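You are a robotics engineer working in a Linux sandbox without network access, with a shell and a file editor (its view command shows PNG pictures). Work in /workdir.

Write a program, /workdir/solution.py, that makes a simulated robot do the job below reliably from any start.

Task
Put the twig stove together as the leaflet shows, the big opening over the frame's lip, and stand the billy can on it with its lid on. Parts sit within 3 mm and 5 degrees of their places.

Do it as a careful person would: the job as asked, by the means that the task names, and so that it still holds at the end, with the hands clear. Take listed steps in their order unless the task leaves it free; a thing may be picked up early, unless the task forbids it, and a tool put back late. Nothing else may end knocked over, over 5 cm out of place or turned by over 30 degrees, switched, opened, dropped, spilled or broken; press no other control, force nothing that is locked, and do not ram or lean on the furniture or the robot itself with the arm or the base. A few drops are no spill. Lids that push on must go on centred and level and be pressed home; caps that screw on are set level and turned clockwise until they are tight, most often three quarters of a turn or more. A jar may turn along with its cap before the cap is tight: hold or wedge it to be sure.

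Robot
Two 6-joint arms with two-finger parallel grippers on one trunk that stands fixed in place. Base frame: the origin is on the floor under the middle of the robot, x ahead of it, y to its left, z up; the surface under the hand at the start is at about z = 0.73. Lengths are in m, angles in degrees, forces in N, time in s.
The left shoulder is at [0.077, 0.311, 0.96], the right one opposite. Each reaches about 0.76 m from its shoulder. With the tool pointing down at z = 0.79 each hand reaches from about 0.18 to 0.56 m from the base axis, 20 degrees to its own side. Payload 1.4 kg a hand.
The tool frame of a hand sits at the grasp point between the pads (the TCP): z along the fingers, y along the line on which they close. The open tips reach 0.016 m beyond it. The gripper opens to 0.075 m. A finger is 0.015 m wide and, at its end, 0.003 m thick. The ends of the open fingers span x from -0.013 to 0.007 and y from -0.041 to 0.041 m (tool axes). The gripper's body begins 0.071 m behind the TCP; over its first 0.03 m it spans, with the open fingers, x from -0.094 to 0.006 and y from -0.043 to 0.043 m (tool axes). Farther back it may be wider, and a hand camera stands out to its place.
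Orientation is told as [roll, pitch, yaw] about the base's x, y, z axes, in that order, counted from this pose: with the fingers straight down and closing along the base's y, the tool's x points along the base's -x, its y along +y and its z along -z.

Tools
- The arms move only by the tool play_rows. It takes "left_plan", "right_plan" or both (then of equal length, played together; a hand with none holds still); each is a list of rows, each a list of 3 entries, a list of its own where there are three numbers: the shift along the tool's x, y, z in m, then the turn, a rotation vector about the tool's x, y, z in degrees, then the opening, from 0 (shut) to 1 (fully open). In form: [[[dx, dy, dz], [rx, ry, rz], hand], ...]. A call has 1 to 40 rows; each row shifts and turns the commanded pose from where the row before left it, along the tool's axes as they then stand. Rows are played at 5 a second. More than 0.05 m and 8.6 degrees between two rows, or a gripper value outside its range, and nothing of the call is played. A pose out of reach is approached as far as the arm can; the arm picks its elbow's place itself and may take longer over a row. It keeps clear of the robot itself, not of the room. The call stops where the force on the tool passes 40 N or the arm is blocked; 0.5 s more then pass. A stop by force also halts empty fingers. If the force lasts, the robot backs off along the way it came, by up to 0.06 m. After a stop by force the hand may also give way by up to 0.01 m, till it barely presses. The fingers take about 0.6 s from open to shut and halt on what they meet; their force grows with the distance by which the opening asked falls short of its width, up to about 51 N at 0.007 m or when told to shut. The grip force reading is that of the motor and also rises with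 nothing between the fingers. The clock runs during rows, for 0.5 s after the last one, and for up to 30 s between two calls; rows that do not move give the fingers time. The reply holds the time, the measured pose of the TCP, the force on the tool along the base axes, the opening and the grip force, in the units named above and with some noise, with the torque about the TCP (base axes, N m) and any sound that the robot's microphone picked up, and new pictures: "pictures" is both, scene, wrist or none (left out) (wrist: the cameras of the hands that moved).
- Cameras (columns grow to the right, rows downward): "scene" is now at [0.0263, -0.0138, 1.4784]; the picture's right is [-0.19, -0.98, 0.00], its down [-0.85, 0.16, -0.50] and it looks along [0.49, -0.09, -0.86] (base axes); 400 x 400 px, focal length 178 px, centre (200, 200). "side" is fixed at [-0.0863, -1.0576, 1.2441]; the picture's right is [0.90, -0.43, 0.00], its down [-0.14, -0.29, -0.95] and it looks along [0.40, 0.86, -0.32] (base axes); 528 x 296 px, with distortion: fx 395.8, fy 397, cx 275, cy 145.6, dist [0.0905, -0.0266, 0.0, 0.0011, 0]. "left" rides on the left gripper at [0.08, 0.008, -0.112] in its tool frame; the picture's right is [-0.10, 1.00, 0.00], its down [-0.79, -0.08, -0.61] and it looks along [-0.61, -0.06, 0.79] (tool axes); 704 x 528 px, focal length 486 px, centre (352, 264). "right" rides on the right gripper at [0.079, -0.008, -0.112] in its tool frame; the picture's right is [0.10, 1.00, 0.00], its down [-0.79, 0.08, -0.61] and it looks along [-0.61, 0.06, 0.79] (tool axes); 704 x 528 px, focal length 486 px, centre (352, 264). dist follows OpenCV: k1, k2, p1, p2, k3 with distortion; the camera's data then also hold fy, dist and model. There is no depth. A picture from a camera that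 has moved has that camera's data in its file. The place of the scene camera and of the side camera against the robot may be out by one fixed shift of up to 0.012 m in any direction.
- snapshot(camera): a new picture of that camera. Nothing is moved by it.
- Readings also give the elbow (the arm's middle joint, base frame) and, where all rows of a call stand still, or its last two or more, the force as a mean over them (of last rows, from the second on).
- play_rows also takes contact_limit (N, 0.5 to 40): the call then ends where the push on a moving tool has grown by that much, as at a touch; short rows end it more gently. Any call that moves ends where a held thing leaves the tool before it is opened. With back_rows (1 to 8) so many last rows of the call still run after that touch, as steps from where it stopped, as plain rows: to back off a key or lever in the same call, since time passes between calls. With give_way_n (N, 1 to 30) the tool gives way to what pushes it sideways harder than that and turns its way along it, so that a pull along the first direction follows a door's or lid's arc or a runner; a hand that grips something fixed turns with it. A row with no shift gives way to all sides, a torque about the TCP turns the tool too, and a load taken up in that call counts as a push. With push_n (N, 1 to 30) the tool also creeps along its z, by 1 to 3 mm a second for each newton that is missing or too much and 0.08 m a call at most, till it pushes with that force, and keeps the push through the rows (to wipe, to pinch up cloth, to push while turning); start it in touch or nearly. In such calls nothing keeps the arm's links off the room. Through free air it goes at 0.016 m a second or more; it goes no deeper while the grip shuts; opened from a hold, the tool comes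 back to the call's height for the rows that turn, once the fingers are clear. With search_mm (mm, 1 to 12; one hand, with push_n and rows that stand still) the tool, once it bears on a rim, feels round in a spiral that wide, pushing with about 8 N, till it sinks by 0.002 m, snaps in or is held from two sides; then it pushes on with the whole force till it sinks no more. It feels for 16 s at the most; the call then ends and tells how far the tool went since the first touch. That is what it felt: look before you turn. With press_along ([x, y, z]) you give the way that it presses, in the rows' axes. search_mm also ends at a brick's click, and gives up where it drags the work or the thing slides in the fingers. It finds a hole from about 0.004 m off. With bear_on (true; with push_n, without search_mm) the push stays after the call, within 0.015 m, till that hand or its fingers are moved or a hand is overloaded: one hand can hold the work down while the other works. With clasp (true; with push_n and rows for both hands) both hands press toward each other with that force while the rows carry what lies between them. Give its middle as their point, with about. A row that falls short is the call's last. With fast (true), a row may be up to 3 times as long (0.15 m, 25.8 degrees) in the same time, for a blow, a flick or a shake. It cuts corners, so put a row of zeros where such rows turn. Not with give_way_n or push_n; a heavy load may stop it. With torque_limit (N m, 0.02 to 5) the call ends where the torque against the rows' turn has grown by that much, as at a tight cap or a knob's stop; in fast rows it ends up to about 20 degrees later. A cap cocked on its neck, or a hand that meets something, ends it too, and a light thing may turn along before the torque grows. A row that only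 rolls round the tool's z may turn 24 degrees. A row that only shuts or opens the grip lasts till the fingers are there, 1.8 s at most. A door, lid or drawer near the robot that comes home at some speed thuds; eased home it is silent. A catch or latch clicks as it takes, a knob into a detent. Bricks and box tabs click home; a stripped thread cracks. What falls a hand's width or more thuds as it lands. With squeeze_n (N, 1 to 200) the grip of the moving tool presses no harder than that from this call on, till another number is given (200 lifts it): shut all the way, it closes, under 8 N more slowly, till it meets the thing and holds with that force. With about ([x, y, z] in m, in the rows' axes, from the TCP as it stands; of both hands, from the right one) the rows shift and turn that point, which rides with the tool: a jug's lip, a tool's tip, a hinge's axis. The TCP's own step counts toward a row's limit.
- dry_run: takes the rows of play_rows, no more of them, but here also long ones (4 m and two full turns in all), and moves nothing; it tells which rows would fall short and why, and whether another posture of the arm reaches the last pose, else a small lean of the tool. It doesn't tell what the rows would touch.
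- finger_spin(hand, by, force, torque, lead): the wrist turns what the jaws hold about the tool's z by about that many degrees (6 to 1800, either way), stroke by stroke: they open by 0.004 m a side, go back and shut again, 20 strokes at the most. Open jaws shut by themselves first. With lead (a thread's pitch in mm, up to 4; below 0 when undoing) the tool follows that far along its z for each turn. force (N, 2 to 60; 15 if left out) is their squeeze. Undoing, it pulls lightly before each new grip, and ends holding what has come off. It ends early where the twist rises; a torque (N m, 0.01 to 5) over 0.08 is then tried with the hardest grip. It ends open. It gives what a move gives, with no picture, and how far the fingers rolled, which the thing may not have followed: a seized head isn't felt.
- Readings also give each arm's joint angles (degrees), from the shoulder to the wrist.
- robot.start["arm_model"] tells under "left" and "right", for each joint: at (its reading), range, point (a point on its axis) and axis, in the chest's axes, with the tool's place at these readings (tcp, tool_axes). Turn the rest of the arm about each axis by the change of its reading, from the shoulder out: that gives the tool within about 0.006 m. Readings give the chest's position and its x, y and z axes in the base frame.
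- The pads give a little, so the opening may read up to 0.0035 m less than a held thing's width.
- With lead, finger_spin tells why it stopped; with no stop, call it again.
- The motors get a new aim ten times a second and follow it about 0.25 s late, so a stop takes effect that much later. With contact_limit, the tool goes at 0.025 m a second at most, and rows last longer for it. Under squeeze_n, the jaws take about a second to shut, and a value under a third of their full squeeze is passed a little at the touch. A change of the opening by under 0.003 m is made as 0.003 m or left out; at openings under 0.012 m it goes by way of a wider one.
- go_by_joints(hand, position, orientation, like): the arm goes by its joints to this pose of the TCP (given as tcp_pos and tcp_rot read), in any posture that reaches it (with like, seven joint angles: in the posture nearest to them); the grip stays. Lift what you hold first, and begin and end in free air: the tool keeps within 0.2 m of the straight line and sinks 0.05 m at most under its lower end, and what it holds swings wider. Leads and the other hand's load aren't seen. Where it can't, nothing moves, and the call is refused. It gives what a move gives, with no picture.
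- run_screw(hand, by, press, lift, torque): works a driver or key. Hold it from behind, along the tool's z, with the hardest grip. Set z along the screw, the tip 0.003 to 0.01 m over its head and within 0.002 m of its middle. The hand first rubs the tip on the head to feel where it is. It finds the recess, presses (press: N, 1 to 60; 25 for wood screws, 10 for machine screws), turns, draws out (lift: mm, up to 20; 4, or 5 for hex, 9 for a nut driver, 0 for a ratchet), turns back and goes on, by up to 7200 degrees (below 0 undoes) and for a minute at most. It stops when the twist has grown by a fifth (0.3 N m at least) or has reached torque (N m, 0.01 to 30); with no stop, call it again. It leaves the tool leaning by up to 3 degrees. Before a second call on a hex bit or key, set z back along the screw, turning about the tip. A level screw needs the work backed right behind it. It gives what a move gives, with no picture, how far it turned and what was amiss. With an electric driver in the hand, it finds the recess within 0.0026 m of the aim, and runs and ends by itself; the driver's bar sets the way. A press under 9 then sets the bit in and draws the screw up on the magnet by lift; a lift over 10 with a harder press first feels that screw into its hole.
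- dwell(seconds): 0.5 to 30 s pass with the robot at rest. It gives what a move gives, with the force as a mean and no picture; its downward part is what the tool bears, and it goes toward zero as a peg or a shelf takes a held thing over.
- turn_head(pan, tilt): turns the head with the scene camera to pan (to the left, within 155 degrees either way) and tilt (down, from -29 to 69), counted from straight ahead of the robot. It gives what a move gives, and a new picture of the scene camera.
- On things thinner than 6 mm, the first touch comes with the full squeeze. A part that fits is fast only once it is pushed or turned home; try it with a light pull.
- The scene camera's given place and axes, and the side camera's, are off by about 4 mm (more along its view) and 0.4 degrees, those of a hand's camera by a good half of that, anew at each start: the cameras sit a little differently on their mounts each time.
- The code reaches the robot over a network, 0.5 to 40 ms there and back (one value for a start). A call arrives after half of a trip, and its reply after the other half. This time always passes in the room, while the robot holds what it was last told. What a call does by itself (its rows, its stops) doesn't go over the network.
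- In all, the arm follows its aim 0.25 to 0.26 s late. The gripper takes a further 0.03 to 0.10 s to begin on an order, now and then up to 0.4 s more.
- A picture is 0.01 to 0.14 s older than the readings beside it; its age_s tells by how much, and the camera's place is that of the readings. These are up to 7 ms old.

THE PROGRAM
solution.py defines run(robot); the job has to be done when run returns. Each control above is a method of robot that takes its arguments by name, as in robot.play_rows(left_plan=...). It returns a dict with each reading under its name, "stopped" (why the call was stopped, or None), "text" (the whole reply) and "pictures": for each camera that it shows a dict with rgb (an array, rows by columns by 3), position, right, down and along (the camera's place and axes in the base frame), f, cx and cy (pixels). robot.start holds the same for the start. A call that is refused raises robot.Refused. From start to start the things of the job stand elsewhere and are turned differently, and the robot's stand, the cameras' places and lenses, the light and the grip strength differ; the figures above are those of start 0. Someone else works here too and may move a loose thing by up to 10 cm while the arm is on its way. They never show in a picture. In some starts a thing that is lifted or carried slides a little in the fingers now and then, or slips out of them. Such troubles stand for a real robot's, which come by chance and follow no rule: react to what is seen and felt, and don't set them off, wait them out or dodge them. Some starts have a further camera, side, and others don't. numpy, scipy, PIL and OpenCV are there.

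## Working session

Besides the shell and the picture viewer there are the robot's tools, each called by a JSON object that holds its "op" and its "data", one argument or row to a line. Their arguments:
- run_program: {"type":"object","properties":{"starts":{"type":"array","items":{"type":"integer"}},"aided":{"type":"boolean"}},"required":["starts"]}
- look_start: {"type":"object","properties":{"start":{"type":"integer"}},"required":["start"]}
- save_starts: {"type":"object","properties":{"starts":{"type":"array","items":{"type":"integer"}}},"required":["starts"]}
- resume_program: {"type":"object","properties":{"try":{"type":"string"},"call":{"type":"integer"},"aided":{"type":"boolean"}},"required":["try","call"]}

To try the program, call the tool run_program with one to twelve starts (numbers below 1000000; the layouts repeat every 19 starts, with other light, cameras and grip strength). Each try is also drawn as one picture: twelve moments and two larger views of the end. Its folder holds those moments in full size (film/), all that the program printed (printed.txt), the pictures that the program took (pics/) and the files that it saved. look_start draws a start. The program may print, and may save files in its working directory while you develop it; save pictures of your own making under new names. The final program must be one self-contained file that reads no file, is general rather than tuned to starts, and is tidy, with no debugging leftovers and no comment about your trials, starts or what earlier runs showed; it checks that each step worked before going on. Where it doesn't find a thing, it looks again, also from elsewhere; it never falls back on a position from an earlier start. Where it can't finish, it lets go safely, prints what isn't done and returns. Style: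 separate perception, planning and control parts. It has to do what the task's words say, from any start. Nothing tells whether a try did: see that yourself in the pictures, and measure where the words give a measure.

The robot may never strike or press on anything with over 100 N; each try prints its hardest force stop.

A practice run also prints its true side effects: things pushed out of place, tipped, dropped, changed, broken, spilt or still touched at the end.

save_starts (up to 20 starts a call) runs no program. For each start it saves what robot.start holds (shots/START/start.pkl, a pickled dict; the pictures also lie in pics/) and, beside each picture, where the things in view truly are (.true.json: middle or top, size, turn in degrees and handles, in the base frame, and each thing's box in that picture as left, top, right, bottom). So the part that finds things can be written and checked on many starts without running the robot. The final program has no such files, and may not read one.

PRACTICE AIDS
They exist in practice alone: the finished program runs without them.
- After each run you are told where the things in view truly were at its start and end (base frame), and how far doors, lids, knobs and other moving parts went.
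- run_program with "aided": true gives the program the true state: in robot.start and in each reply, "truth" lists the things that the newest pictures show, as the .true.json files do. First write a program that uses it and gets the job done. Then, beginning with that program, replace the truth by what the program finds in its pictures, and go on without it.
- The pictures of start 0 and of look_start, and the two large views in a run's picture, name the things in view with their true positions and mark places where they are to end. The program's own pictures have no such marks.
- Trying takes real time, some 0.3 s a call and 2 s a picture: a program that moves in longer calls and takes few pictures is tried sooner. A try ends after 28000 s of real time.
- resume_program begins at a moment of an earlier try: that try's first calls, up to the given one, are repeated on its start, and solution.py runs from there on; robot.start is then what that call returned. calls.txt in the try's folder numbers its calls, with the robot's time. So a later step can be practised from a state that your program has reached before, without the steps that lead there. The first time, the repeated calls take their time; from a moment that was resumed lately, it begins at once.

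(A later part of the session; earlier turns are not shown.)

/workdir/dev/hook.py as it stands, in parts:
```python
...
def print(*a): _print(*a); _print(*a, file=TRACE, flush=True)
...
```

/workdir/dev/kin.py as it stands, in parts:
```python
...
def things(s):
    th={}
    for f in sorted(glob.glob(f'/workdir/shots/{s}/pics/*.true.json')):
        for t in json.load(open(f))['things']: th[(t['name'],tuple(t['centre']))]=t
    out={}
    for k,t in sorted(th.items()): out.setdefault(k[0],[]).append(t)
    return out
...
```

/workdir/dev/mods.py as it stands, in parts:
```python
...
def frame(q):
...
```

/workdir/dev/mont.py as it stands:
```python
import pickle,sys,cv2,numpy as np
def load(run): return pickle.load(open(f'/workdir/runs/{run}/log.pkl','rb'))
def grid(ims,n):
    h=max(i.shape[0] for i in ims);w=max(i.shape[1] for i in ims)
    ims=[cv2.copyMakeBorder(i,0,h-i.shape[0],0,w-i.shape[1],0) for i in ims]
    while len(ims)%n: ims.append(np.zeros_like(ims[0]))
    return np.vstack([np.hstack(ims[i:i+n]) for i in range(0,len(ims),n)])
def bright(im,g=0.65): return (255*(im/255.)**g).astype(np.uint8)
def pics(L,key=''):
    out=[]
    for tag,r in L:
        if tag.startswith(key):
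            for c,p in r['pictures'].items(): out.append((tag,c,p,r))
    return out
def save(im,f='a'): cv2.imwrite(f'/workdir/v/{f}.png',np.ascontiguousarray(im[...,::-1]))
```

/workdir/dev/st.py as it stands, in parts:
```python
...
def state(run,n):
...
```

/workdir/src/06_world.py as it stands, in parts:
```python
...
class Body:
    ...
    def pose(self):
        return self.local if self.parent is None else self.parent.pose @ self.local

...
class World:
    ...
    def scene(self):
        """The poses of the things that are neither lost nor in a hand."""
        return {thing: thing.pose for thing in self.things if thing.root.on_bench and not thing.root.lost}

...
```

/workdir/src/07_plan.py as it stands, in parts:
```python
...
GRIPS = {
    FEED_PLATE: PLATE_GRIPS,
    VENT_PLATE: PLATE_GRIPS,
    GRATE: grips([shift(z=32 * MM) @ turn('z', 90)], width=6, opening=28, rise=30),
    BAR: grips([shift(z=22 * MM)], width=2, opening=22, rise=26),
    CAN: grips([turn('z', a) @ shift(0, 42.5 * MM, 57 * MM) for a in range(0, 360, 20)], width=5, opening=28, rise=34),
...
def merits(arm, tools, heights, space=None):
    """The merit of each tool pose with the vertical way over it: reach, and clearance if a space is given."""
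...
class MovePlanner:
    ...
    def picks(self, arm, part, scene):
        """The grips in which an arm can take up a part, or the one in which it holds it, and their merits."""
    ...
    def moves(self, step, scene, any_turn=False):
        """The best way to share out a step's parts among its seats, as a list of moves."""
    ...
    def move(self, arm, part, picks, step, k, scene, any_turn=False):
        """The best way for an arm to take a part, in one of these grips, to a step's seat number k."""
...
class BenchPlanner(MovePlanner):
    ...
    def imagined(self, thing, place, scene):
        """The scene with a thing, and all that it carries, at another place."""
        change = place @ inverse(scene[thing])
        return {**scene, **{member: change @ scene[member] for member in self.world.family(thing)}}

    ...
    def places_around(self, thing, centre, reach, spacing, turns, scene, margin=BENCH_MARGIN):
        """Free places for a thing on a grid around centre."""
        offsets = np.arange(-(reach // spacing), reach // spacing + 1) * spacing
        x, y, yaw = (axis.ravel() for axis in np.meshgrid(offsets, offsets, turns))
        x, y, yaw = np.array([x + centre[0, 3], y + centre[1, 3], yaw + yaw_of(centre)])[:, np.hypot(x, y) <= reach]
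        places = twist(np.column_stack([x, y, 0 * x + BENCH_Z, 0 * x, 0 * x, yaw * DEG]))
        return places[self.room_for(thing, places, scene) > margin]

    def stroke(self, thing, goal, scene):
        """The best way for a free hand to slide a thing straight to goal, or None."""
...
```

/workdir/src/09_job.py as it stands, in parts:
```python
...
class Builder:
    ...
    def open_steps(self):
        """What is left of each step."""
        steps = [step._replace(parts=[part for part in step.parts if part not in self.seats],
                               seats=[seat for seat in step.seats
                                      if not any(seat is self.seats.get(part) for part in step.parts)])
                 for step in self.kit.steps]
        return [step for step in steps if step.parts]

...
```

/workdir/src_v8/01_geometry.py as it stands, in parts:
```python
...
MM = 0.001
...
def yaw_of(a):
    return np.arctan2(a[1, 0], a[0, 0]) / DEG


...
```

```bash
cd /workdir; awk '$1>=760 && $1<=1195' runs/035_start135/trace.txt | grep -E "= err|#" | cut -c1-170 | sed -n '1,22p;44,62p'
```

```text
 760   #57 r frame*:0.76n1674 d0.1,0.0 | frame:0.80n453 d0.2,0.1 | plate:0.59/0.61n156 d0.5,0.3 | holder*:0.81n140 d0.2,0.0 | rest*:0.92n337 d0.1,0.0
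 760   = err [-0.3 -0.4 -0.2] [ 0.1  0.1 -0.2] TRUE [0.2 0.2 0. ] yaw 0 tilt 0 
 767    #58 l holder*:0.64n270 d1.3,0.1 | plate:0.70n163 d0.0,0.0 | frame*:0.79n558 d0.4,0.0 | lid:0.72n176 d0.6,0.1 | rest*:0.97n274 d0.1,0.0
 772    #59 l holder*:0.66n285 d1.0,0.1 | plate:0.74n181 d0.0,0.0 | frame*:0.78n418 d0.2,0.0 | lid:0.80n154 d0.2,0.0 | rest*:0.94n300 d0.1,0.0
 782   #60 l plate:0.85n158 d0.0,0.0 | frame*:0.82n297 d1.1,0.1 | lid:0.72n216 d0.8,0.1 | holder:0.98n99 d0.9,0.1 | rest*:0.91n327 d0.1,0.0
 816   #61 l frame*:0.89n730 d1.7,0.2 | frame:0.91n193 d0.9,0.1 | plate:0.67n158 d0.0,0.0 | lid:0.75n207 d2.1,0.2 | can:0.68n179 d0.3,0.0
 823   #62 r frame*:0.75n1331 d0.4,0.1 | frame:0.79n546 d0.2,0.1 | plate:0.85n283 d2.8,0.2 | holder:0.82n110 d0.1,0.2 | rest*:0.76n401 d0.1,0.0
 823   = err [ -1.7  -2.8 119.3] [-0.3  0.4 -0.1] TRUE [ -0.7  -1.9 120. ] yaw 0 tilt 1 
 830    #63 l frame*:0.86n860 d0.2,0.0 | frame:0.88n195 d1.0,0.2 | plate:0.69n156 d0.0,0.0 | lid:0.71n209 d1.2,0.1 | can:0.77n139 d1.1,1.3
 834    #64 r frame*:0.75n1246 d0.1,0.0 | frame:0.81n522 d0.2,0.0 | plate:0.75n281 d1.5,0.4 | holder:0.77n101 d0.2,0.1 | rest*:0.74n402 d0.1,0.0
 834    = err [ 0.8 -3.3 95.7] [-0.2  0.1 -0.2] TRUE [ 0.5 -1.2 96. ] yaw 0 tilt 0 
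 841    #65 l frame*:0.87n865 d1.1,0.1 | frame:0.86n167 d0.7,0.1 | plate:0.67n156 d0.0,0.0 | lid:0.70n208 d0.4,0.1 | can:0.79n132 d1.4,0.9
 846    #66 r frame*:0.76n1250 d0.1,0.0 | frame:0.81n528 d0.1,0.1 | plate:0.73n287 d4.4,0.6 | holder:0.83n102 d0.2,0.1 | rest*:0.76n404 d0.1,0.0
 846    = err [ 0.2 -2.3 97. ] [ 0.2  0.4 -0.2] TRUE [-1.2  0.3 96. ] yaw 0 tilt 0 
 872    #67 l frame*:0.83n865 d1.7,0.2 | frame:0.82n167 d1.0,0.4 | plate:0.66n156 d0.0,0.0 | lid:0.71n209 d1.3,0.2 | can:0.85n118 d5.0,1.1
 877    #68 r frame*:0.74n1258 d0.1,0.0 | frame:0.82n531 d0.1,0.0 | plate:0.77n285 d5.2,0.7 | holder:0.85n103 d0.1,0.1 | rest*:0.74n405 d0.1,0.0
 877    = err [-0.6 -0.2 97.2] [0.1 0.1 0. ] TRUE [-2.6  2.7 96. ] yaw 0 tilt 0 
 902    #69 l frame*:0.81n884 d2.0,0.3 | frame:0.79n192 d0.5,0.4 | plate:0.67n156 d0.0,0.0 | lid:0.66n209 d0.8,0.2 | can:0.86n115 d2.1,0.9
 911    #70 r frame*:0.70n1241 d0.1,0.0 | frame:0.74n524 d0.2,0.1 | plate:0.77n284 d4.0,0.5 | holder:0.91n103 d0.1,0.0 | rest*:0.73n406 d0.1,0.0
 911    = err [ 0.1 -0.1 94.9] [0.  0.1 0. ] TRUE [-1.7  2.5 94. ] yaw 0 tilt 0 
 931    #71 l frame*:0.82n908 d2.1,0.3 | frame:0.80n209 d0.5,0.2 | plate:0.68n158 d0.0,0.0 | lid:0.66n209 d0.9,0.2 | can:0.75n118 d0.7,0.2
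 938    #72 r frame*:0.70n1234 d0.1,0.0 | frame:0.74n520 d0.1,0.0 | plate:0.78n284 d1.1,0.1 | holder:0.89n102 d0.2,0.0 | rest*:0.78n404 d0.1,0.0
1127   = err [ -1.1   0.8 122.3] [0.3 0.2 0. ] TRUE [ -1.7   2.5 122. ] yaw 0 tilt 1 
1138    #87 l frame*:0.81n859 d0.8,0.1 | frame:0.80n208 d0.4,0.1 | plate:0.66n156 d0.0,0.0 | lid:0.72n208 d0.2,0.0 | can:0.76n131 d0.3,0.1
1143    #88 r frame*:0.73n1099 d0.1,0.0 | frame:0.77n546 d0.1,0.0 | plate:0.76n232 d0.5,0.1 | holder:0.81n64 d0.1,0.0 | rest*:0.86n385 d0.0,0.0
1143    = err [-0.1 -0.3 97.2] [ 0.   0.1 -0. ] TRUE [-0.9  1.3 97. ] yaw 0 tilt 0 
1168    #89 l frame*:0.68n509 d1.0,0.1 | frame:0.80n225 d0.6,0.1 | lid:0.75n144 d0.8,0.0
1178    #90 r frame*:0.70n826 d0.0,0.0 | frame:0.74n468 d0.1,0.1 | plate:0.82n185 d0.2,0.2 | holder:0.72n89 d0.2,0.0 | rest*:0.86n385 d0.0,0.0
1178    = err [ 0.5 -0.5  0.6] [-0.1 -0.1 -0. ] TRUE [0. 1. 0.] yaw 0 tilt 0 
1187   #91 l frame*:0.71n1065 d0.3,0.0 | frame:0.88n262 d0.4,0.0 | plate:0.79n118 d0.0,0.0 | lid:0.69n75 d1.0,0.1 | can:0.86n108 d5.9,0.8
1191   #92 r frame*:0.70n1074 d0.1,0.0 | frame:0.71n496 d0.1,0.0 | plate:0.75n203 d0.3,0.2 | holder:0.71n102 d0.0,0.0 | rest*:0.85n385 d0.0,0.0
1191   = err [ 0.1 -0.1  0.1] [-0.2 -0.1  0.1] TRUE [0. 1. 0.] yaw 0 tilt 0 
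```

```bash
cd /workdir; awk '$1>=1580 && $1<=1610' runs/035_start130/trace.txt | grep "#" | cut -c1-60; cat dev/t3.py | head -30; cd dev; cat > t12.py <<'E'
from st import *
B,r=state(sys.argv[1],int(sys.argv[2]));W,K,P=B.world,B.kit,B.planner;scene=W.scene()
for t in K.things[:6]: print(t.name,t.pose[:2,3],'%.0f'%yaw_of(t.pose))
step=B.open_steps()[0];print([p.name for p in step.parts]);part=step.parts[0]
print('move',P.moves(step,scene)[0].merit,'any turn',P.moves(step,scene,True)[0].merit)
for arm in W.arms:
    tools,m=P.picks(arm,part,scene);print(arm.side,len(tools),m.max(initial=-1))
    T=GRIPS[part.shape].tools;print('  any grip',P.move(arm,part,(T,np.full(len(T),16.)),step,0,scene).merit)
    pl=K.frame.pose@step.seats[0]@T;mm=merits(arm,pl,[0,.02,.04]);print('  placing',[(int(k//18*20),int(GRIPS[part.shape].tilts[k]),int(mm[k])) for k in np.flatnonzero(mm>2)][:40])
turns=np.arange(-150,151,30)
places=P.places_around(part,scene[part],0.2,40*MM,turns,scene);print(len(places),'places')
vals=np.array([P.moves(step,P.imagined(part,p,scene))[0].merit for p in places]);print('good',(vals>2).sum(),'strokes',[(round(v),bool(P.stroke(part,p,scene))) for p,v in zip(places,vals) if v>2][:60])
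E

```

```text
1582   #106 l frame*:0.65n760 d0.4,0.0 | frame:0.82n119 d0.2
1586   #107 r frame*:0.73n1292 d0.2,0.0 | frame:0.83n404 d0.
1604   #108 l frame*:0.78n1880 d3.9,0.2 | frame:0.85n219 d0.
from dry import *
import mont
ims=[]
for s in map(int,sys.argv[1:]):
    B=setup(s);K=B.kit;sc=B.world.scene()
    im=np.full((500,700,3),255,np.uint8);px=lambda p:(int(350-p[1]*1000*.9),int(500-(p[0]-.25)*1000*.9))
    rim=B.pilot.patch.rim
    for i in range(0,400,2):
        for j in range(0,600,2):
            if abs(rim[i,j])<.002: cv2.circle(im,px(MAP_CORNER+MAP_CELL*np.array([i,j])),1,(0,150,0),-1)
    for t,p in sc.items():
        for q in apply(p,t.shape.points): cv2.circle(im,px(q),0,(0,0,0))
    P=SitePlanner(B.planner,K.frame,K.steps,sc);costs,_=P._ways(sc)
    for k in np.argsort(P.reach):
        if P.reach[k]>USABLE: cv2.circle(im,px(P.places[k][:2,3]),3,(int(255-15*P.reach[k]),int(15*P.reach[k]),0) if np.isfinite(costs[k]) else (200,200,255),-1 if np.isfinite(costs[k]) else 1)
    for x in (.3,.4,.5,.6,.7): cv2.putText(im,str(x),px((x,.38)),0,.5,(0,0,0))
    ims.append(im)
mont.save(mont.grid(ims,2))
```

```bash
cd /workdir; ls; ls src dev; wc -l src/*; cat build.sh
```

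```text
__pycache__
build.sh
dev
pics
runs
shots
solution.py
src
src_v1
src_v2
src_v3
src_v4
src_v5
src_v6
src_v7
src_v8
start0
tab.py
trace.txt
v
dev:
b1.py
b2.py
b3.py
b4.py
base0.py
bl.py
bt.py
c1.py
cal.py
cfg.json
dry.py
dv.py
e.py
e1.py
e2.py
e3.py
e4.py
e5.py
e6.py
e7.py
e8.py
ed.py
f1.py
fake.py
fs.py
g1.py
g2.py
g3.py
hook.py
hook2.py
hook3.py
id1.py
id1s.py
id2.py
id2s.py
kin.py
kin0.py
kin_inc.py
l1.py
lay.py
lib.py
look_inc.py
m1.py
m2.py
m3.py
m4.py
mods.py
mont.py
mv.py
o1.txt
o2.txt
p1.py
p2.py
p3.py
p4.py
pt.py
pv.py
q1.py
q2.py
rb.py
rs.py
s.sh
show.py
sr.py
st.py
t.py
t1.py
t10.py
t11.py
t12.py
t2.py
t3.py
t4.py
t5.py
t6.py
t7.py
t8.py
t9.py
u0.py
u1.py
u2.py
u3.py
u4.py
u5.py
u6.py
u7.py
vis0.py
w1.py
w10.py
w11.py
w12.py
w2.py
w3.py
w4.py
w5.py
w6.py
w7.py
w8.py
w9.py
x1.py
z1.py
z2.py

src:
01_geometry.py
02_kinematics.py
03_shapes.py
04_vision.py
05_survey.py
06_world.py
06x_fallen.py
07_plan.py
07x_rescue.py
08_control.py
09_job.py
   113 src/01_geometry.py
   114 src/02_kinematics.py
   207 src/03_shapes.py
   191 src/04_vision.py
    57 src/05_survey.py
   352 src/06_world.py
   120 src/06x_fallen.py
   540 src/07_plan.py
   123 src/07x_rescue.py
   249 src/08_control.py
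   722 src/09_job.py
  2788 total
#!/bin/sh
cd /workdir; cat src/0*.py > solution.py; [ "$1" = final ] || cat dev/hook.py >> solution.py; [ "$1" = drop ] && cat dev/hook2.py >> solution.py; python3 -c "import ast;ast.parse(open('solution.py').read())"
```

```bash
cd /workdir; cat src/01* src/02* src/03*
```

```text
"""Put the twig stove together and stand the billy can on it, lid on.

Perception  fits edge models of the parts to the hand cameras' pictures and keeps one Kalman filter
            over the places of all things and over the errors of both arms.
Planning    picks the building site, the grips, the views and collision-free paths.
Control     plays paths on the soft arms and trims them by their readings.
The job     takes the leaflet's steps in order and checks each one.

Poses are 4x4 matrices in metres. A small motion is a 6-vector: shift, then rotation vector.
"""
import copy
import functools
import itertools
from collections import Counter, namedtuple

import cv2
import numpy as np
from scipy.sparse.csgraph import dijkstra
from scipy.spatial import ConvexHull, KDTree
from scipy.spatial.distance import cdist
from scipy.spatial.transform import Rotation

MM = 0.001
DEG = np.pi / 180
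BENCH_Z = 0.73
LEFT, RIGHT = 'left', 'right'


class Failure(Exception):
    """A step that did not work."""


# ======================================================================================================
# Geometry
# ======================================================================================================

def pose(rotation, position):
    result = np.eye(4)
    result[:3, :3], result[:3, 3] = rotation, position
    return result


def shift(x=0.0, y=0.0, z=0.0):
    return pose(np.eye(3), (x, y, z))


def turn(axis, degrees):
    return twist(np.eye(6)[3 + 'xyz'.index(axis)] * degrees * DEG)


def twist(motion):
    """The pose of a small motion, or the poses of many."""
    motion = np.asarray(motion, float)
    result = np.zeros(motion.shape[:-1] + (4, 4))
    result[..., :3, :3] = Rotation.from_rotvec(motion[..., 3:]).as_matrix()
    result[..., :3, 3], result[..., 3, 3] = motion[..., :3], 1
    return result


def motion_between(a, b):
    """The motion, in a's axes, that takes pose a to pose b."""
    step = inverse(a) @ b
    return np.r_[step[:3, 3], Rotation.from_matrix(step[:3, :3]).as_rotvec()]


def inverse(a):
    return pose(a[:3, :3].T, -a[:3, :3].T @ a[:3, 3])


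def apply(a, points):
    return points @ np.swapaxes(a[..., :3, :3], -1, -2) + (a[..., None, :3, 3] if a.ndim > 2 else a[:3, 3])


def adjoint(a):
    """Carries a small motion from a's axes to those that a is given in."""
    result = np.zeros((6, 6))
    result[:3, :3] = result[3:, 3:] = a[:3, :3]
    result[:3, 3:] = np.cross(a[:3, 3], a[:3, :3].T).T
    return result


def line(a, b, count):
    """Poses from a (left out) straight to b."""
    return a @ twist(np.linspace(0, 1, count + 1)[1:, None] * motion_between(a, b))


def gap(a, b):
    """How far apart two poses are, a turn counted by what it does 6 cm from the middle."""
    motion = motion_between(a, b)
    return np.hypot(np.linalg.norm(motion[:3]), 0.06 * np.linalg.norm(motion[3:]))


def raised(a, height):
    return shift(z=height) @ a


def on_bench(x, y, yaw):
    return shift(x, y, BENCH_Z) @ turn('z', yaw)


def yaw_of(a):
    return np.arctan2(a[1, 0], a[0, 0]) / DEG


def upright(a):
    """The pose on the bench that is nearest to a."""
    return on_bench(*a[:2, 3], yaw_of(a))


def spread(millimetres, degrees):
    """Covariance of a small motion from its standard deviations (one or three of each)."""
    return np.diag(np.r_[np.ones(3) * millimetres * MM, np.ones(3) * degrees * DEG] ** 2)


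# ======================================================================================================
# The arms' kinematics and shape
# ======================================================================================================

TOOL_DOWN = np.diag([-1.0, 1.0, -1.0, 1.0])
SHOULDER = {LEFT: np.array([0.06, 0.3, 0.96]), RIGHT: np.array([0.06, -0.3, 0.96])}
SHOULDER_LINK, UPPER_ARM, WRIST_LINK = 0.02, 0.264, 0.074
FOREARM, FOREARM_BEND = np.hypot(0.245, 0.06), np.arctan2(0.06, 0.245)
WRIST_TO_TCP = np.array([0.044, 0.0, 0.1663])
JOINT_LOW = np.array([-100, -40, 21, -88, -86, -118]) * DEG
JOINT_HIGH = np.array([100, 118, 165, 88, 86, 118]) * DEG
FULL_OPENING = 0.075
PAD_MIDDLE = 0.007                                   # ahead of the TCP

Chain = namedtuple('Chain', 'tool points axes')


def _rotations(axis, angles):
    i, j = (axis + 1) % 3, (axis + 2) % 3
    result = np.zeros(np.shape(angles) + (3, 3))
    result[..., axis, axis] = 1
    result[..., i, i] = result[..., j, j] = np.cos(angles)
    result[..., j, i], result[..., i, j] = np.sin(angles), -np.sin(angles)
    return result


def _turned(x, y, angle):
    cos, sin = np.cos(angle), np.sin(angle)
    return cos * x - sin * y, sin * x + cos * y


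def _span(elbow):
    return np.sqrt(UPPER_ARM ** 2 + FOREARM ** 2 + 2 * UPPER_ARM * FOREARM * np.cos(elbow - FOREARM_BEND))


def forward(side, joints):
    """Tool pose, joint points and joint axes for one or many sets of six joint angles."""
    swing, shoulder, elbow, pitch, bend, roll = np.moveaxis(joints, -1, 0)
    base = _rotations(2, swing)
    upper = base @ _rotations(1, shoulder)
    fore = base @ _rotations(1, shoulder + elbow - FOREARM_BEND)
    link = base @ _rotations(1, shoulder + elbow + pitch - np.pi)
    wrist = link @ _rotations(0, bend)
    points = [SHOULDER[side] + 0 * base[..., 0]]
    for step in (SHOULDER_LINK * base[..., 0], UPPER_ARM * upper[..., 2], FOREARM * fore[..., 2],
                 -WRIST_LINK * link[..., 2], 0):
        points.append(points[-1] + step)
    tool = np.zeros(np.shape(swing) + (4, 4))
    tool[..., :3, :3] = wrist @ _rotations(2, roll) @ TOOL_DOWN[:3, :3]
    tool[..., :3, 3], tool[..., 3, 3] = points[-1] + tool[..., :3, :3] @ WRIST_TO_TCP, 1
    axes = [base[..., 2], base[..., 1], base[..., 1], base[..., 1], link[..., 0], wrist[..., 2]]
    return Chain(tool, np.stack(points, -2), np.stack(axes, -2))


def backward(side, tool, offset=0.0):
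    """Joint angles for one or many tool poses, and their slack (below 0: out of reach).

    The slack is the least of the degrees left to the limits of joints that read offset too low, and of
    the stretch left in the arm, counted in steps of 1.5 mm.
    """
    wrist = tool[..., :3, 3] - tool[..., :3, :3] @ WRIST_TO_TCP - SHOULDER[side]
    swing = np.arctan2(wrist[..., 1], wrist[..., 0])
    (xx, xy), (zx, zy) = (_turned(tool[..., 0, k], tool[..., 1, k], -swing) for k in (0, 2))
    bend, lean = np.arcsin(np.clip(zy, -1, 1)), np.arctan2(-zx, -tool[..., 2, 2])
    xz, xx = _turned(tool[..., 2, 0], xx, -lean)
    roll = np.arctan2(-_turned(xy, xz, -bend)[0], -xx)
    out = np.hypot(wrist[..., 0], wrist[..., 1]) - SHOULDER_LINK + WRIST_LINK * np.sin(lean)
    up = wrist[..., 2] + WRIST_LINK * np.cos(lean)
    span = np.hypot(out, up)
    fold = np.arccos(np.clip((span ** 2 - UPPER_ARM ** 2 - FOREARM ** 2) / (2 * UPPER_ARM * FOREARM), -1, 1))
    shoulder = np.arctan2(out, up) - np.arctan2(FOREARM * np.sin(fold), UPPER_ARM + FOREARM * np.cos(fold))
    elbow = fold + FOREARM_BEND
    joints = np.stack([swing, shoulder, elbow, lean - shoulder - elbow + np.pi, bend, roll], -1)
    read = joints - offset
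    slack = np.minimum(read - JOINT_LOW, JOINT_HIGH - read).min(-1) / DEG
    stretch = _span(JOINT_LOW[2]) - _span(read[..., 2]) - np.maximum(span - UPPER_ARM - FOREARM, 0)
    return joints, np.minimum(slack, stretch / (1.5 * MM))


def jacobian(side, joints):
    """The tool's small motion, in base axes about the base's origin, for each joint's turn."""
    chain = forward(side, joints)
    return np.hstack([np.cross(chain.points, chain.axes), chain.axes]).T


def gravity_levers(side, joints):
    """The lever with which the arm's own weight turns each joint."""
    chain = forward(side, joints)
    hand = apply(chain.tool, np.array([[-0.04, 0.0, -0.12]]))
    forearm = chain.points[..., 2:4, :].mean(-2, keepdims=True)
    middles = hand + np.array([0, 0.4, 0.4, 0, 0, 0])[:, None] * (forearm - hand)
    return (np.cross(middles - chain.points, (0, 0, -1)) * chain.axes).sum(-1)


FINGER_BALLS = np.array([(0, 2, 12, 4), (-1, 3, 3, 6), (-3, 4, -8, 8), (-4, 5, -20, 10), (-3, 7, -35, 11),
                         (-20, 6, -33, 10), (-4, 9, -53, 13), (-28, 9, -51, 13), (-54, 8, -56, 12),
                         (-80, 8, -62, 12)]) * MM
HAND_BALLS = np.array([(x, y, -77, 19) for x in (-8, -44, -80) for y in (-30, 0, 30)]
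                      + [(-44, 0, z, 35) for z in (-105, -135, -166, -190)]
                      + [(88, 0, -123, 31), (50, 0, -123, 14), (10, 0, -123, 14)]) * MM


def arm_balls(side, joints, opening, load=()):
    """Centres and radii of balls that stand for an arm in one or many postures; load is in tool axes."""
    chain = forward(side, joints)
    finger = FINGER_BALLS + (0, opening * FULL_OPENING / 2, 0, 0)
    hand = np.vstack([finger, finger * (1, -1, 1, 1), HAND_BALLS, np.reshape(load, (-1, 4))])
    elbow, wrist, centre = (chain.points[..., k, :] for k in (2, 3, 4))
    links = [elbow + (wrist - elbow) * t for t in (0, 0.25, 0.5, 0.75, 1)]
    links.append(centre + 0.056 * chain.axes[..., 4, :])
    centres = np.concatenate([apply(chain.tool, hand[:, :3]), np.stack(links, -2)], -2)
    return centres, np.r_[hand[:, 3], 0.06, 0.05, 0.045, 0.045, 0.042, 0.04]


# ======================================================================================================
# The kit: shapes (in mm here, in m once built) and the places that the leaflet shows
# ======================================================================================================

Mark = namedtuple('Mark', 'shape turns rest')


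class Shape:
    """A thing's edges for the cameras, and its bulk for sight lines and clearance."""

    def __init__(self, symmetry=1, sheet=False):
        self.symmetry, self.sheet, self.mark = symmetry, sheet, None
        self.look_alikes = []                            # other poses in which it shows much the same edges
        self.points, self.directions = np.zeros((0, 3)), np.zeros((0, 3))
        self.boxes, self.rounds = np.zeros((0, 3, 2)), []

    def edges(self, corners, closed=False):
        corners = np.array(list(corners) + list(corners[:1]) * closed, float) * MM
        for a, b in zip(corners, corners[1:]):
            length = np.linalg.norm(b - a)
            count = max(1, round(length / (3 * MM)))
            self.points = np.vstack([self.points, a + (b - a) * (np.arange(count)[:, None] + 0.5) / count])
            self.directions = np.vstack([self.directions, np.tile((b - a) / length, (count, 1))])

    def circle(self, centre, radius, axes=(0, 1)):
        angles = np.linspace(0, 2 * np.pi, max(12, round(2 * radius)), endpoint=False)[:, None]
        u, v = np.eye(3)[list(axes)]
        outward, along = np.cos(angles) * u + np.sin(angles) * v, np.cos(angles) * v - np.sin(angles) * u
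        self.points = np.vstack([self.points, (centre + radius * outward) * MM])
        self.directions = np.vstack([self.directions, along])

    def bulk(self, x, y, z):
        self.boxes = np.vstack([self.boxes, np.sort([[x, y, z]]) * MM])

    def box(self, x, y, z):
        self.bulk(x, y, z)
        plan = [(x[0], y[0]), (x[1], y[0]), (x[1], y[1]), (x[0], y[1])]
        for height in z:
            self.edges([(*corner, height) for corner in plan], closed=True)
        for corner in plan:
            self.edges([(*corner, height) for height in z])

    def round_bulk(self, radius, z, hollow=False):
        self.rounds.append((radius * MM, z[0] * MM, z[1] * MM, hollow))

    def cylinder(self, radius, z, hollow=False):
        self.round_bulk(radius, z, hollow)
        for height in z:
            self.circle((0, 0, height), radius)

    def marked_box(self, x, y, z, turns):
        """Adds the one box that tells which of so many turns an otherwise regular thing has."""
        self.mark = Mark(Shape(), turns, copy.copy(self))
        self.mark.shape.box(x, y, z)
        self.box(x, y, z)

    def outline(self, eye):
        """Edge points and their directions, with the flanks of round parts as seen from eye."""
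        points, directions = [self.points], [self.directions]
        for radius, low, high, _ in self.rounds:
            heights = np.arange(low + 3 * MM, high - 2 * MM, 2 * MM)[:, None]
            half = np.arccos(radius / max(np.hypot(*eye[:2]), radius))
            for angle in np.arctan2(eye[1], eye[0]) + np.array([-half, half]):
                points.append(radius * np.array([np.cos(angle), np.sin(angle), 0]) + heights * (0, 0, 1))
                directions.append(0 * heights + (0, 0, 1))
        return np.vstack(points), np.vstack(directions)

    @property
    def middle(self):
        """The pose of a sheet's middle."""
        return shift(*self.boxes[0].mean(1))

    @property
    def half(self):
        """Half a sheet's width, thickness and height."""
        return np.diff(self.boxes[0]).ravel() / 2

    def edge_on(self, eye):
        """Whether eye sees too little of a sheet's face to tell its pose."""
        return self.sheet and abs(eye[1]) < 0.2 * np.linalg.norm(eye - self.points.mean(0))

    def hides(self, eye, points):
        """Which points the shape hides from eye."""
        rays = eye - points
        rays[abs(rays) < 1e-9] = 1e-9
        inside = 0.1 * MM
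        low = (self.boxes[:, :, 0] + inside - points[:, None]) / rays[:, None]
        high = (self.boxes[:, :, 1] - inside - points[:, None]) / rays[:, None]
        enter, leave = np.minimum(low, high).max(2), np.maximum(low, high).min(2)
        hidden = ((enter < leave) & (leave > 0) & (enter < 1)).any(1)
        for radius, bottom, top, hollow in self.rounds:
            square = (rays[:, :2] ** 2).sum(1)
            middle = -(rays[:, :2] * points[:, :2]).sum(1) / square
            reach = middle ** 2 - ((points[:, :2] ** 2).sum(1) - (radius - inside) ** 2) / square
            walls = middle + np.sqrt(np.maximum(reach, 0)) * [[-1], [1]]
            ends = np.sort(([[bottom + inside], [top - inside]] - points[:, 2]) / rays[:, 2], 0)
            if hollow:
                met = ((walls > np.maximum(ends[0], 0)) & (walls < np.minimum(ends[1], 1))).any(0)
            else:
                met = np.maximum(np.maximum(walls[0], ends[0]), 0) < np.minimum(np.minimum(walls[1], ends[1]), 1)
            hidden |= met & (reach > 0)
        return hidden

    def distance(self, points):
        """Distance of points from the bulk, below 0 inside it."""
        beyond = [np.maximum(box[:, 0] - points, points - box[:, 1]) for box in self.boxes]
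        for radius, bottom, top, hollow in self.rounds:
            outside = np.hypot(points[..., 0], points[..., 1]) - radius
            beyond.append(np.stack([np.maximum(outside, -outside - 3 * MM) if hollow else outside,
                                    np.maximum(bottom - points[..., 2], points[..., 2] - top)], -1))
        return np.min([np.linalg.norm(np.maximum(b, 0), axis=-1) + np.minimum(b.max(-1), 0) for b in beyond], 0)

    def skeleton(self):
        """Edge points that lie about 16 mm apart."""
        cells = np.round(self.points / (16 * MM))
        outer_first = np.argsort(-np.linalg.norm(self.points - self.points.mean(0), axis=1))
        return self.points[outer_first[np.unique(cells[outer_first], axis=0, return_index=True)[1]]]


def frame_shape():
    shape = Shape()
    shape.box((-62, 62), (-62, 62), (8, 12))
    for a, b in itertools.product((-1, 1), repeat=2):
        shape.bulk((45 * a, 59 * a), (45 * b, 59 * b), (12, 99))
        for x, y in ((59, 59), (59, 45), (45, 59), (45, 45), (45, 50.6), (45, 53.4), (50.6, 45), (53.4, 45)):
            shape.edges([(a * x, b * y, 14), (a * x, b * y, 96)])
        for z in (12, 100):
            shape.edges([(45 * a, 59 * b, z), (59 * a, 59 * b, z), (59 * a, 45 * b, z)])
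    shape.marked_box((-39, 39), (-98, -95), (8, 19.5), turns=4)
    shape.bulk((-39, 39), (-98, -62), (8, 10))
    for x, z in itertools.product((-39, 39), (8, 10)):
        shape.edges([(x, -95, z), (x, -62, z)])
    return shape


def grate_shape():
    shape = Shape(symmetry=2)
    for y in range(-39, 40, 13):
        shape.box((-49, 49), (y - 4, y + 4), (15, 17.5))
    for x in (-41.5, 41.5):
        shape.box((x - 1.5, x + 1.5), (-49, 49), (0, 15))
    shape.box((-3.1, 3.1), (-13, 13), (17.5, 37.6))
    return shape


def plate_shape(feed):
    shape = Shape(symmetry=2, sheet=True)
    notch = ((-4, 100), (-1.7, 97.5), (-1.7, 92), (1.7, 92), (1.7, 97.5), (4, 100))
    top = [] if feed else [(middle + x, z) for middle in (-24, 24) for x, z in notch]
    for y in (-1, 1):
        shape.edges([(x, y, z) for x, z in [(-49.5, 0), (-49.5, 100), *top, (49.5, 100), (49.5, 0)]], closed=True)
        for x, z in itertools.product(range(-32, 33, 16), (11,) if feed else (11, 78)):
            shape.circle((x, y, z), 3.7, axes=(0, 2))
        for a, b in [((-25, 30), (25, 30)), ((-25, 74), (25, 74)), ((-30, 35), (-30, 69)), ((30, 35), (30, 69))] * feed:
            shape.edges([(a[0], y, a[1]), (b[0], y, b[1])])
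    shape.bulk((-49.5, 49.5), (-1, 1), (0, 100))
    return shape


def bar_shape():
    shape = Shape(symmetry=2, sheet=True)
    half = [(55, 0), (58, -6), (64, -6), (64, 24)]
    for y in (-1, 1):
        shape.edges([(x, y, z) for x, z in half + [(-x, z) for x, z in half[::-1]]], closed=True)
    shape.bulk((-64, 64), (-1, 1), (0, 24))
    return shape


def can_shape():
    shape = Shape()
    shape.cylinder(44, (2, 68), hollow=True)
    shape.round_bulk(43.5, (1, 3))
    for z in (3, 68):
        shape.circle((0, 0, z), 41.1)
    shape.marked_box((44, 84.8), (-6.5, 6.5), (46.5, 55.8), turns=24)
    return shape


def lid_shape():
    shape = Shape(symmetry=0)
    for radius, heights in ((40.2, (0.4, 7)), (44.75, (7.1, 9.8)), (6.8, (10, 18)), (9.7, (18, 29.6))):
        shape.cylinder(radius, heights)
    return shape


def block_shape(width, depth, height, symmetry):
    shape = Shape(symmetry)
    shape.box((-width / 2, width / 2), (-depth / 2, depth / 2), (0, height))
    return shape


FRAME, GRATE, BAR, CAN, LID = frame_shape(), grate_shape(), bar_shape(), can_shape(), lid_shape()
FEED_PLATE, VENT_PLATE = plate_shape(feed=True), plate_shape(feed=False)
RACK, REST = block_shape(124.8, 189.4, 22, symmetry=1), block_shape(80, 70, 15.6, symmetry=2)

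RACK_SLOTS = [shift(0, y * MM, 6 * MM) @ turn('x', 2.4) for y in (-75, -25, 25, 75)]
RACK.look_alikes = [shift(0, y * MM) @ turn('z', angle) for y in (0, -50, 50) for angle in (0, 180)][1:]
REST_SLOTS = [shift(0, y * MM, 7.6 * MM) for y in (-21, 21)]

GRATE_SEAT = shift(z=12 * MM)
FEED_SEAT, *VENT_SEATS = (turn('z', angle) @ shift(0, -52 * MM, 12 * MM) for angle in (0, 90, 180, 270))
BAR_SEATS = [shift(0, y * MM, 104 * MM) for y in (-24, 24)]
CAN_SEAT = shift(z=128 * MM)
LID_SEAT = shift(z=61 * MM)
```

```bash
cd /workdir; cat src/04* src/05* 
```

```text
# ======================================================================================================
# Perception: fitting edge models to one picture
# ======================================================================================================

Edges = namedtuple('Edges', 'points pixels normals slopes')
Fit = namedtuple('Fit', 'pose information pull share count merit')      # share of its points that meet an edge
NO_FIT = Fit(None, None, None, 0.0, 0, -np.inf)

ORIENTATIONS = 8
EDGE_NOISE, MODEL_ERROR = 0.65, 0.2 * MM             # in pixels, and on the thing
NEAREST = 0.06
INDEPENDENT_POINTS = 40
CHANCE_HITS = 0.3


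def camera_pose(picture):
    u, _, v = np.linalg.svd(np.array([picture['right'], picture['down'], picture['along']]).T)
    return pose(u @ v, picture['position'])


def project(picture, points):
    """Pixels of points that are given in the camera's axes."""
    depth = np.maximum(points[..., 2:], 0.01)
    return points[..., :2] / depth * picture['f'] + (picture['cx'] - 0.5, picture['cy'] - 0.5)


def free_view(picture, mount, opening):
    """The part of a hand camera's picture that its own gripper leaves free."""
    free = np.ones(picture['rgb'].shape[:2], np.uint8)
    finger = np.array([(8, -1, 17), (-9, -1, 17), (8, 4, 17), (-9, 4, 17), (9, 13, -40), (9, 25, -66),
                       (9, -1, -66), (-60, -1, -66), (-60, 25, -66)]) * MM + (0, opening * FULL_OPENING / 2, 0)
    body = np.array(list(itertools.product((-90, 9), (-48, 48), (-66, -110)))) * MM
    for part in (finger, finger * (1, -1, 1), body):
        corners = project(picture, apply(inverse(mount), part))
        cv2.fillConvexPoly(free, cv2.convexHull(corners.astype(np.int32)), 0)
    return cv2.erode(free, np.ones((13, 13), np.uint8), borderValue=0) > 0


def visible_edges(picture, free, place, members, blocked):
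    """The edge points that a camera sees of a rigid group.

    place is the group's pose in the camera's axes, members are (shape, pose in the group), and blocked
    tells for points in the camera's axes whether something else hides them.
    """
    eye = inverse(place)[:3, 3]
    outlines = [shape.outline(apply(inverse(at), eye)) for shape, at in members]
    points = np.vstack([apply(at, p) for (p, _), (_, at) in zip(outlines, members)])
    directions = np.vstack([d @ at[:3, :3].T for (_, d), (_, at) in zip(outlines, members)])
    seen = apply(place, points)
    pixels = project(picture, seen)
    tangents = project(picture, apply(place, points + directions * MM)) - pixels
    lengths = np.linalg.norm(tangents, axis=1) + 1e-9
    keep = ((seen[:, 2] > NEAREST) & (lengths * seen[:, 2] > 0.25 * MM * picture['f'])
            & (pixels > 0).all(1) & (pixels < free.shape[::-1]).all(1))
    keep[keep] = free[pixels[keep, 1].astype(int), pixels[keep, 0].astype(int)]
    for shape, at in members:
        keep[keep] = ~shape.hides(apply(inverse(at), eye), apply(inverse(at), points[keep]))
    keep[keep] = ~blocked(seen[keep])
    normals = tangents[keep, ::-1] * (-1, 1) / lengths[keep, None]
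    seen = seen[keep]
    across = np.column_stack([normals, -(normals * seen[:, :2]).sum(1) / seen[:, 2]]) * picture['f'] / seen[:, 2:]
    across = across @ place[:3, :3]
    slopes = np.hstack([across, np.cross(points[keep], across)])
    return Edges(points[keep], pixels[keep], normals, slopes)


def edge_information(slopes, weights):
    """Weights of edge points as measurements; neighbours share their errors, so they count for less."""
    variances = EDGE_NOISE ** 2 + ((MODEL_ERROR * slopes[:, :3]) ** 2).sum(1)
    weights = weights * min(1, INDEPENDENT_POINTS / (weights.sum() + 1e-9)) / variances
    return slopes.T @ (slopes * weights[:, None]), weights


class Photo:
    """A hand camera's picture, prepared for finding edge models in it."""

    def __init__(self, picture, free):
        self.picture, self.free = picture, free
        image = picture['rgb'].astype(np.float32)
        self.image = cv2.GaussianBlur(np.log(image + 0.35 * np.median(image)), (0, 0), 0.7)
        self.random = np.random.default_rng(0)
        self.levels = self._edge_maps()

    def _edge_maps(self):
        """How edge-like each pixel is for each orientation, at four degrees of blur."""
        gx, gy = (cv2.Sobel(self.image, cv2.CV_32F, *order, scale=1 / 8) for order in ((1, 0), (0, 1)))
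        xx, xy, yy = (cv2.blur(cv2.transform(g, np.full((1, 3), 1 / 3)), (3, 3)) for g in (gx * gx, gx * gy, gy * gy))
        angles = np.arange(ORIENTATIONS) * np.pi / ORIENTATIONS
        across = [np.sqrt(np.maximum(c * c * xx + 2 * c * s * xy + s * s * yy, 0))
                  for c, s in zip(np.cos(angles).tolist(), np.sin(angles).tolist())]
        pyramids = []
        for k in range(ORIENTATIONS):
            strength = np.maximum(across[k] - across[k - ORIENTATIONS // 2], 0) * self.free
            pyramid = [strength / (strength + 0.03)]
            for _ in range(3):
                pyramid.append(cv2.pyrDown(pyramid[-1]))
            pyramids.append([np.pad(cv2.GaussianBlur(m, (0, 0), 0.7) - 0.7 * cv2.GaussianBlur(m, (0, 0), 3), 1)
                             for m in pyramid])
        return [np.array(maps) for maps in zip(*pyramids)]

    def _scores(self, edges, places, level):
        maps = self.levels[level]
        bins = np.round(np.arctan2(edges.normals[:, 1], edges.normals[:, 0]) / np.pi * ORIENTATIONS).astype(int)
        pixels = project(self.picture, apply(places.astype(np.float32), edges.points.astype(np.float32)))
        cells = np.clip(pixels / 2 ** level + 1.5, 0, np.array(maps.shape[:0:-1]) - 1).astype(int)
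        return maps[bins % ORIENTATIONS, cells[..., 1], cells[..., 0]].mean(1)

    def side_scores(self, corners, level):
        """How well each side of many polygons (camera's axes) meets an edge."""
        maps, pixels = self.levels[level], project(self.picture, corners).astype(np.float32)
        sides = np.roll(pixels, -1, 1) - pixels
        bins = np.round(np.arctan2(sides[..., 0], -sides[..., 1]) / np.pi * ORIENTATIONS).astype(int) % ORIENTATIONS
        points = pixels[:, :, None] + sides[:, :, None] * np.linspace(0.07, 0.93, 8, dtype=np.float32)[:, None]
        cells = np.clip(points / 2 ** level + 1.5, 0, np.array(maps.shape[:0:-1], np.float32) - 1).astype(np.int32)
        return maps[bins[..., None], cells[..., 1], cells[..., 0]].mean(2)

    def _draw(self, covariance, count):
        return self.random.normal(size=(count, 6)) @ np.linalg.cholesky(covariance).T

    def _search(self, edges, place, covariance, modes):
        """Poses near place at which the edges fit well, with their scores: a coarse to fine random search."""
        total = len(edges.points)
        edges = Edges(*(column[::max(1, total // 130)] for column in edges))
        metric = edges.slopes.T @ edges.slopes / len(edges.points)
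        prior = np.linalg.inv(covariance)
        start = int(np.clip(np.log2(np.sqrt(np.trace(metric @ covariance)) / 2.5), 0, 2))
        volume = np.sqrt(np.linalg.det(np.eye(6) + covariance @ metric / 4 ** start))
        motions = self._draw(covariance, int(np.clip(30 * volume, 300, 6000)))
        motions = motions[np.argsort(-self._scores(edges, place @ twist(motions), start))]
        found = []
        while len(motions) and len(found) < modes:
            best, apart = motions[:1], motions - motions[0]
            motions = motions[((apart @ metric) * apart).sum(1) > 4 ** (start + 1)]
            for level in (start, start, max(start - 1, 0), max(start - 1, 0), 0):
                steps = self._draw(np.linalg.inv(metric / 4 ** level / 0.7 + prior), 160)
                trials = np.vstack([best, best[np.arange(160) % len(best)] + steps])
                scores = self._scores(edges, place @ twist(trials), level) - 0.002 * ((trials @ prior) * trials).sum(1)
                best = trials[np.argsort(-scores)[:8]]
            found.append((scores.max() * np.sqrt(total), place @ twist(best[0])))
        return found

    def _nearest_edges(self, edges, blur):
        """For each edge point the offset to the picture's nearest edge, and that edge's weight."""
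        span = np.arange(-int(2.5 * blur) - 1.5, int(2.5 * blur) + 1.6, 0.5)
        profile = 0
        for along in range(-2, 3):
            centres = edges.pixels + along * edges.normals[:, ::-1] * (-1, 1)
            grid = (centres[:, None] + span[:, None] * edges.normals[:, None]).astype(np.float32)
            profile = profile + cv2.remap(self.image, grid, None, cv2.INTER_LINEAR, borderMode=cv2.BORDER_REPLICATE)
        slope = np.sqrt((((profile[:, 2:] - profile[:, :-2]) / 5) ** 2).mean(2))
        before, middle, after, span = slope[:, :-2], slope[:, 1:-1], slope[:, 2:], span[2:-2]
        merit = np.minimum(middle, 0.08) * (middle >= before) * (middle > after) * np.exp(-0.5 * (span / blur) ** 2)
        peak = np.arange(len(merit)), merit.argmax(1)
        vertex = 0.25 * (before - after)[peak] / ((before - 2 * middle + after)[peak] - 1e-9)
        weights = np.clip((middle[peak] - 0.007) / 0.025, 0, 1) * (merit[peak] > 0)
        return span[peak[1]] + np.clip(vertex, -0.5, 0.5), weights

    def _refine(self, edges_at, place, expected, covariance):
        prior = np.linalg.inv(covariance)
        for blur in (2.0, 1.4, 1.0, 1.0):
            edges = edges_at(place)
            if len(edges.points) < 12:
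                return NO_FIT
            offsets, strengths = self._nearest_edges(edges, blur)
            motion, back = np.zeros(6), motion_between(place, expected)
            for _ in range(4):
                misses = offsets - edges.slopes @ motion
                information, weights = edge_information(edges.slopes, strengths / (1 + (misses / (0.5 * blur)) ** 2))
                motion = np.linalg.solve(information + prior, edges.slopes.T @ (weights * offsets) + prior @ back)
            place = place @ twist(motion)
        misses = offsets - edges.slopes @ motion
        hits = strengths * (abs(misses) < 1)
        merit = (hits - CHANCE_HITS).sum() - back @ prior @ back
        return Fit(place, information, edges.slopes.T @ (weights * misses), hits.mean(), len(hits), merit)

    def match(self, members, guesses, covariance, blocked):
        """The best fit of a rigid group near any of the guessed poses (camera's axes)."""
        def edges_at(place):
            return visible_edges(self.picture, self.free, place, members, blocked)

        found = []
        for guess in guesses:
            edges = edges_at(guess)
            if len(edges.points) >= 12:
                modes = 6 if len(guesses) == 1 else 2
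                found += [(*mode, guess) for mode in self._search(edges, guess, covariance, modes)]
        found.sort(key=lambda mode: -mode[0])
        fits = [self._refine(edges_at, place, guess, covariance) for _, place, guess in found[:2 + len(guesses) // 3]]
        return max(fits, key=lambda fit: fit.merit, default=NO_FIT)



# ======================================================================================================
# Perception: likely places of a thing in the head camera's picture
# ======================================================================================================

Tint = namedtuple('Tint', 'mean scatter')            # log brightness, red over green, green over blue
Blob = namedtuple('Blob', 'tint height radius')

BENCH_TINT = Tint((0, 0, 0), (0.13, 0.017, 0.022))
IRON = Tint((-0.42, -0.01, -0.04), (0.13, 0.017, 0.025))
RUST = Tint((-0.29, 0.04, -0.03), (0.14, 0.02, 0.025))
TAN = Tint((-0.21, 0.08, 0.17), (0.2, 0.03, 0.06))
GREEN = Tint((-0.35, -0.16, 0.16), (0.22, 0.07, 0.07))

CELL = 5 * MM
WORK_MIDDLE, WORK_RADIUS = (0.48, 0.0), 0.52         # the kit lies before the robot
BENCH_GRID = np.stack(np.meshgrid(np.arange(0.2, 0.8, CELL), np.arange(-0.56, 0.56, CELL), indexing='ij'), -1)


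def bench_colours(picture, height):
    """For each cell of the bench the colour that shows at that height over it, against the bench's own."""
    points = np.dstack([BENCH_GRID, np.full(BENCH_GRID.shape[:2], BENCH_Z + height)])
    pixels = project(picture, apply(inverse(camera_pose(picture)), points)).astype(np.float32)
    image = cv2.remap(picture['rgb'].astype(np.float32), pixels, None, cv2.INTER_LINEAR)
    red, green, blue = np.moveaxis(np.log(cv2.GaussianBlur(image, (0, 0), 1) + 8), -1, 0)
    colours = np.dstack([(red + green + blue) / 3, red - green, green - blue])
    return colours - np.median(colours[(abs(BENCH_GRID - WORK_MIDDLE) < (0.17, 0.35)).all(-1)], 0)


def likeness(colours, tint):
    return np.exp(-0.5 * (((colours - tint.mean) / tint.scatter) ** 2).sum(-1))


def free_to_the_left(picture, outline):
    """The y up to which the bench is bare to the left of the things that have these outline points."""
    eye = np.array(picture['position'])
    shadow = eye + (outline - eye) * (BENCH_Z - eye[2]) / (outline[:, 2:] - eye[2])
    x, y = np.moveaxis(BENCH_GRID, -1, 0)
    strip = (y > shadow[:, 1].max() + 20 * MM) & (abs(x - 0.51) < 0.14)
    coloured = np.linalg.norm(bench_colours(picture, 0)[..., 1:], axis=-1) > 0.08
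    taken = (coloured & strip).sum(0) >= 3
    return y[0, taken.argmax() if taken.any() else -1] - 10 * MM


def likely_place(picture, blob, tints, taken):
    """The bench point at which a blob of these tints stands out most; taken are (point, radius) to skip."""
    colours = bench_colours(picture, blob.height)
    own = np.max([likeness(colours, tint) for tint in tints], 0)
    share = own / (own + likeness(colours, BENCH_TINT) + 0.03)
    distance = np.hypot(*np.mgrid[-30:31, -30:31]) * CELL
    disc, ring = distance < blob.radius, abs(distance - 1.5 * blob.radius - 10 * MM) < 10 * MM
    score = cv2.filter2D(share, -1, disc / disc.sum() - ring / ring.sum())
    score *= np.exp(-(np.linalg.norm(BENCH_GRID - WORK_MIDDLE, axis=-1) / WORK_RADIUS) ** 16)
    for point, radius in taken:
        score[np.linalg.norm(BENCH_GRID - point, axis=-1) < radius] = -1
    return BENCH_GRID[np.unravel_index(score.argmax(), score.shape)]
```

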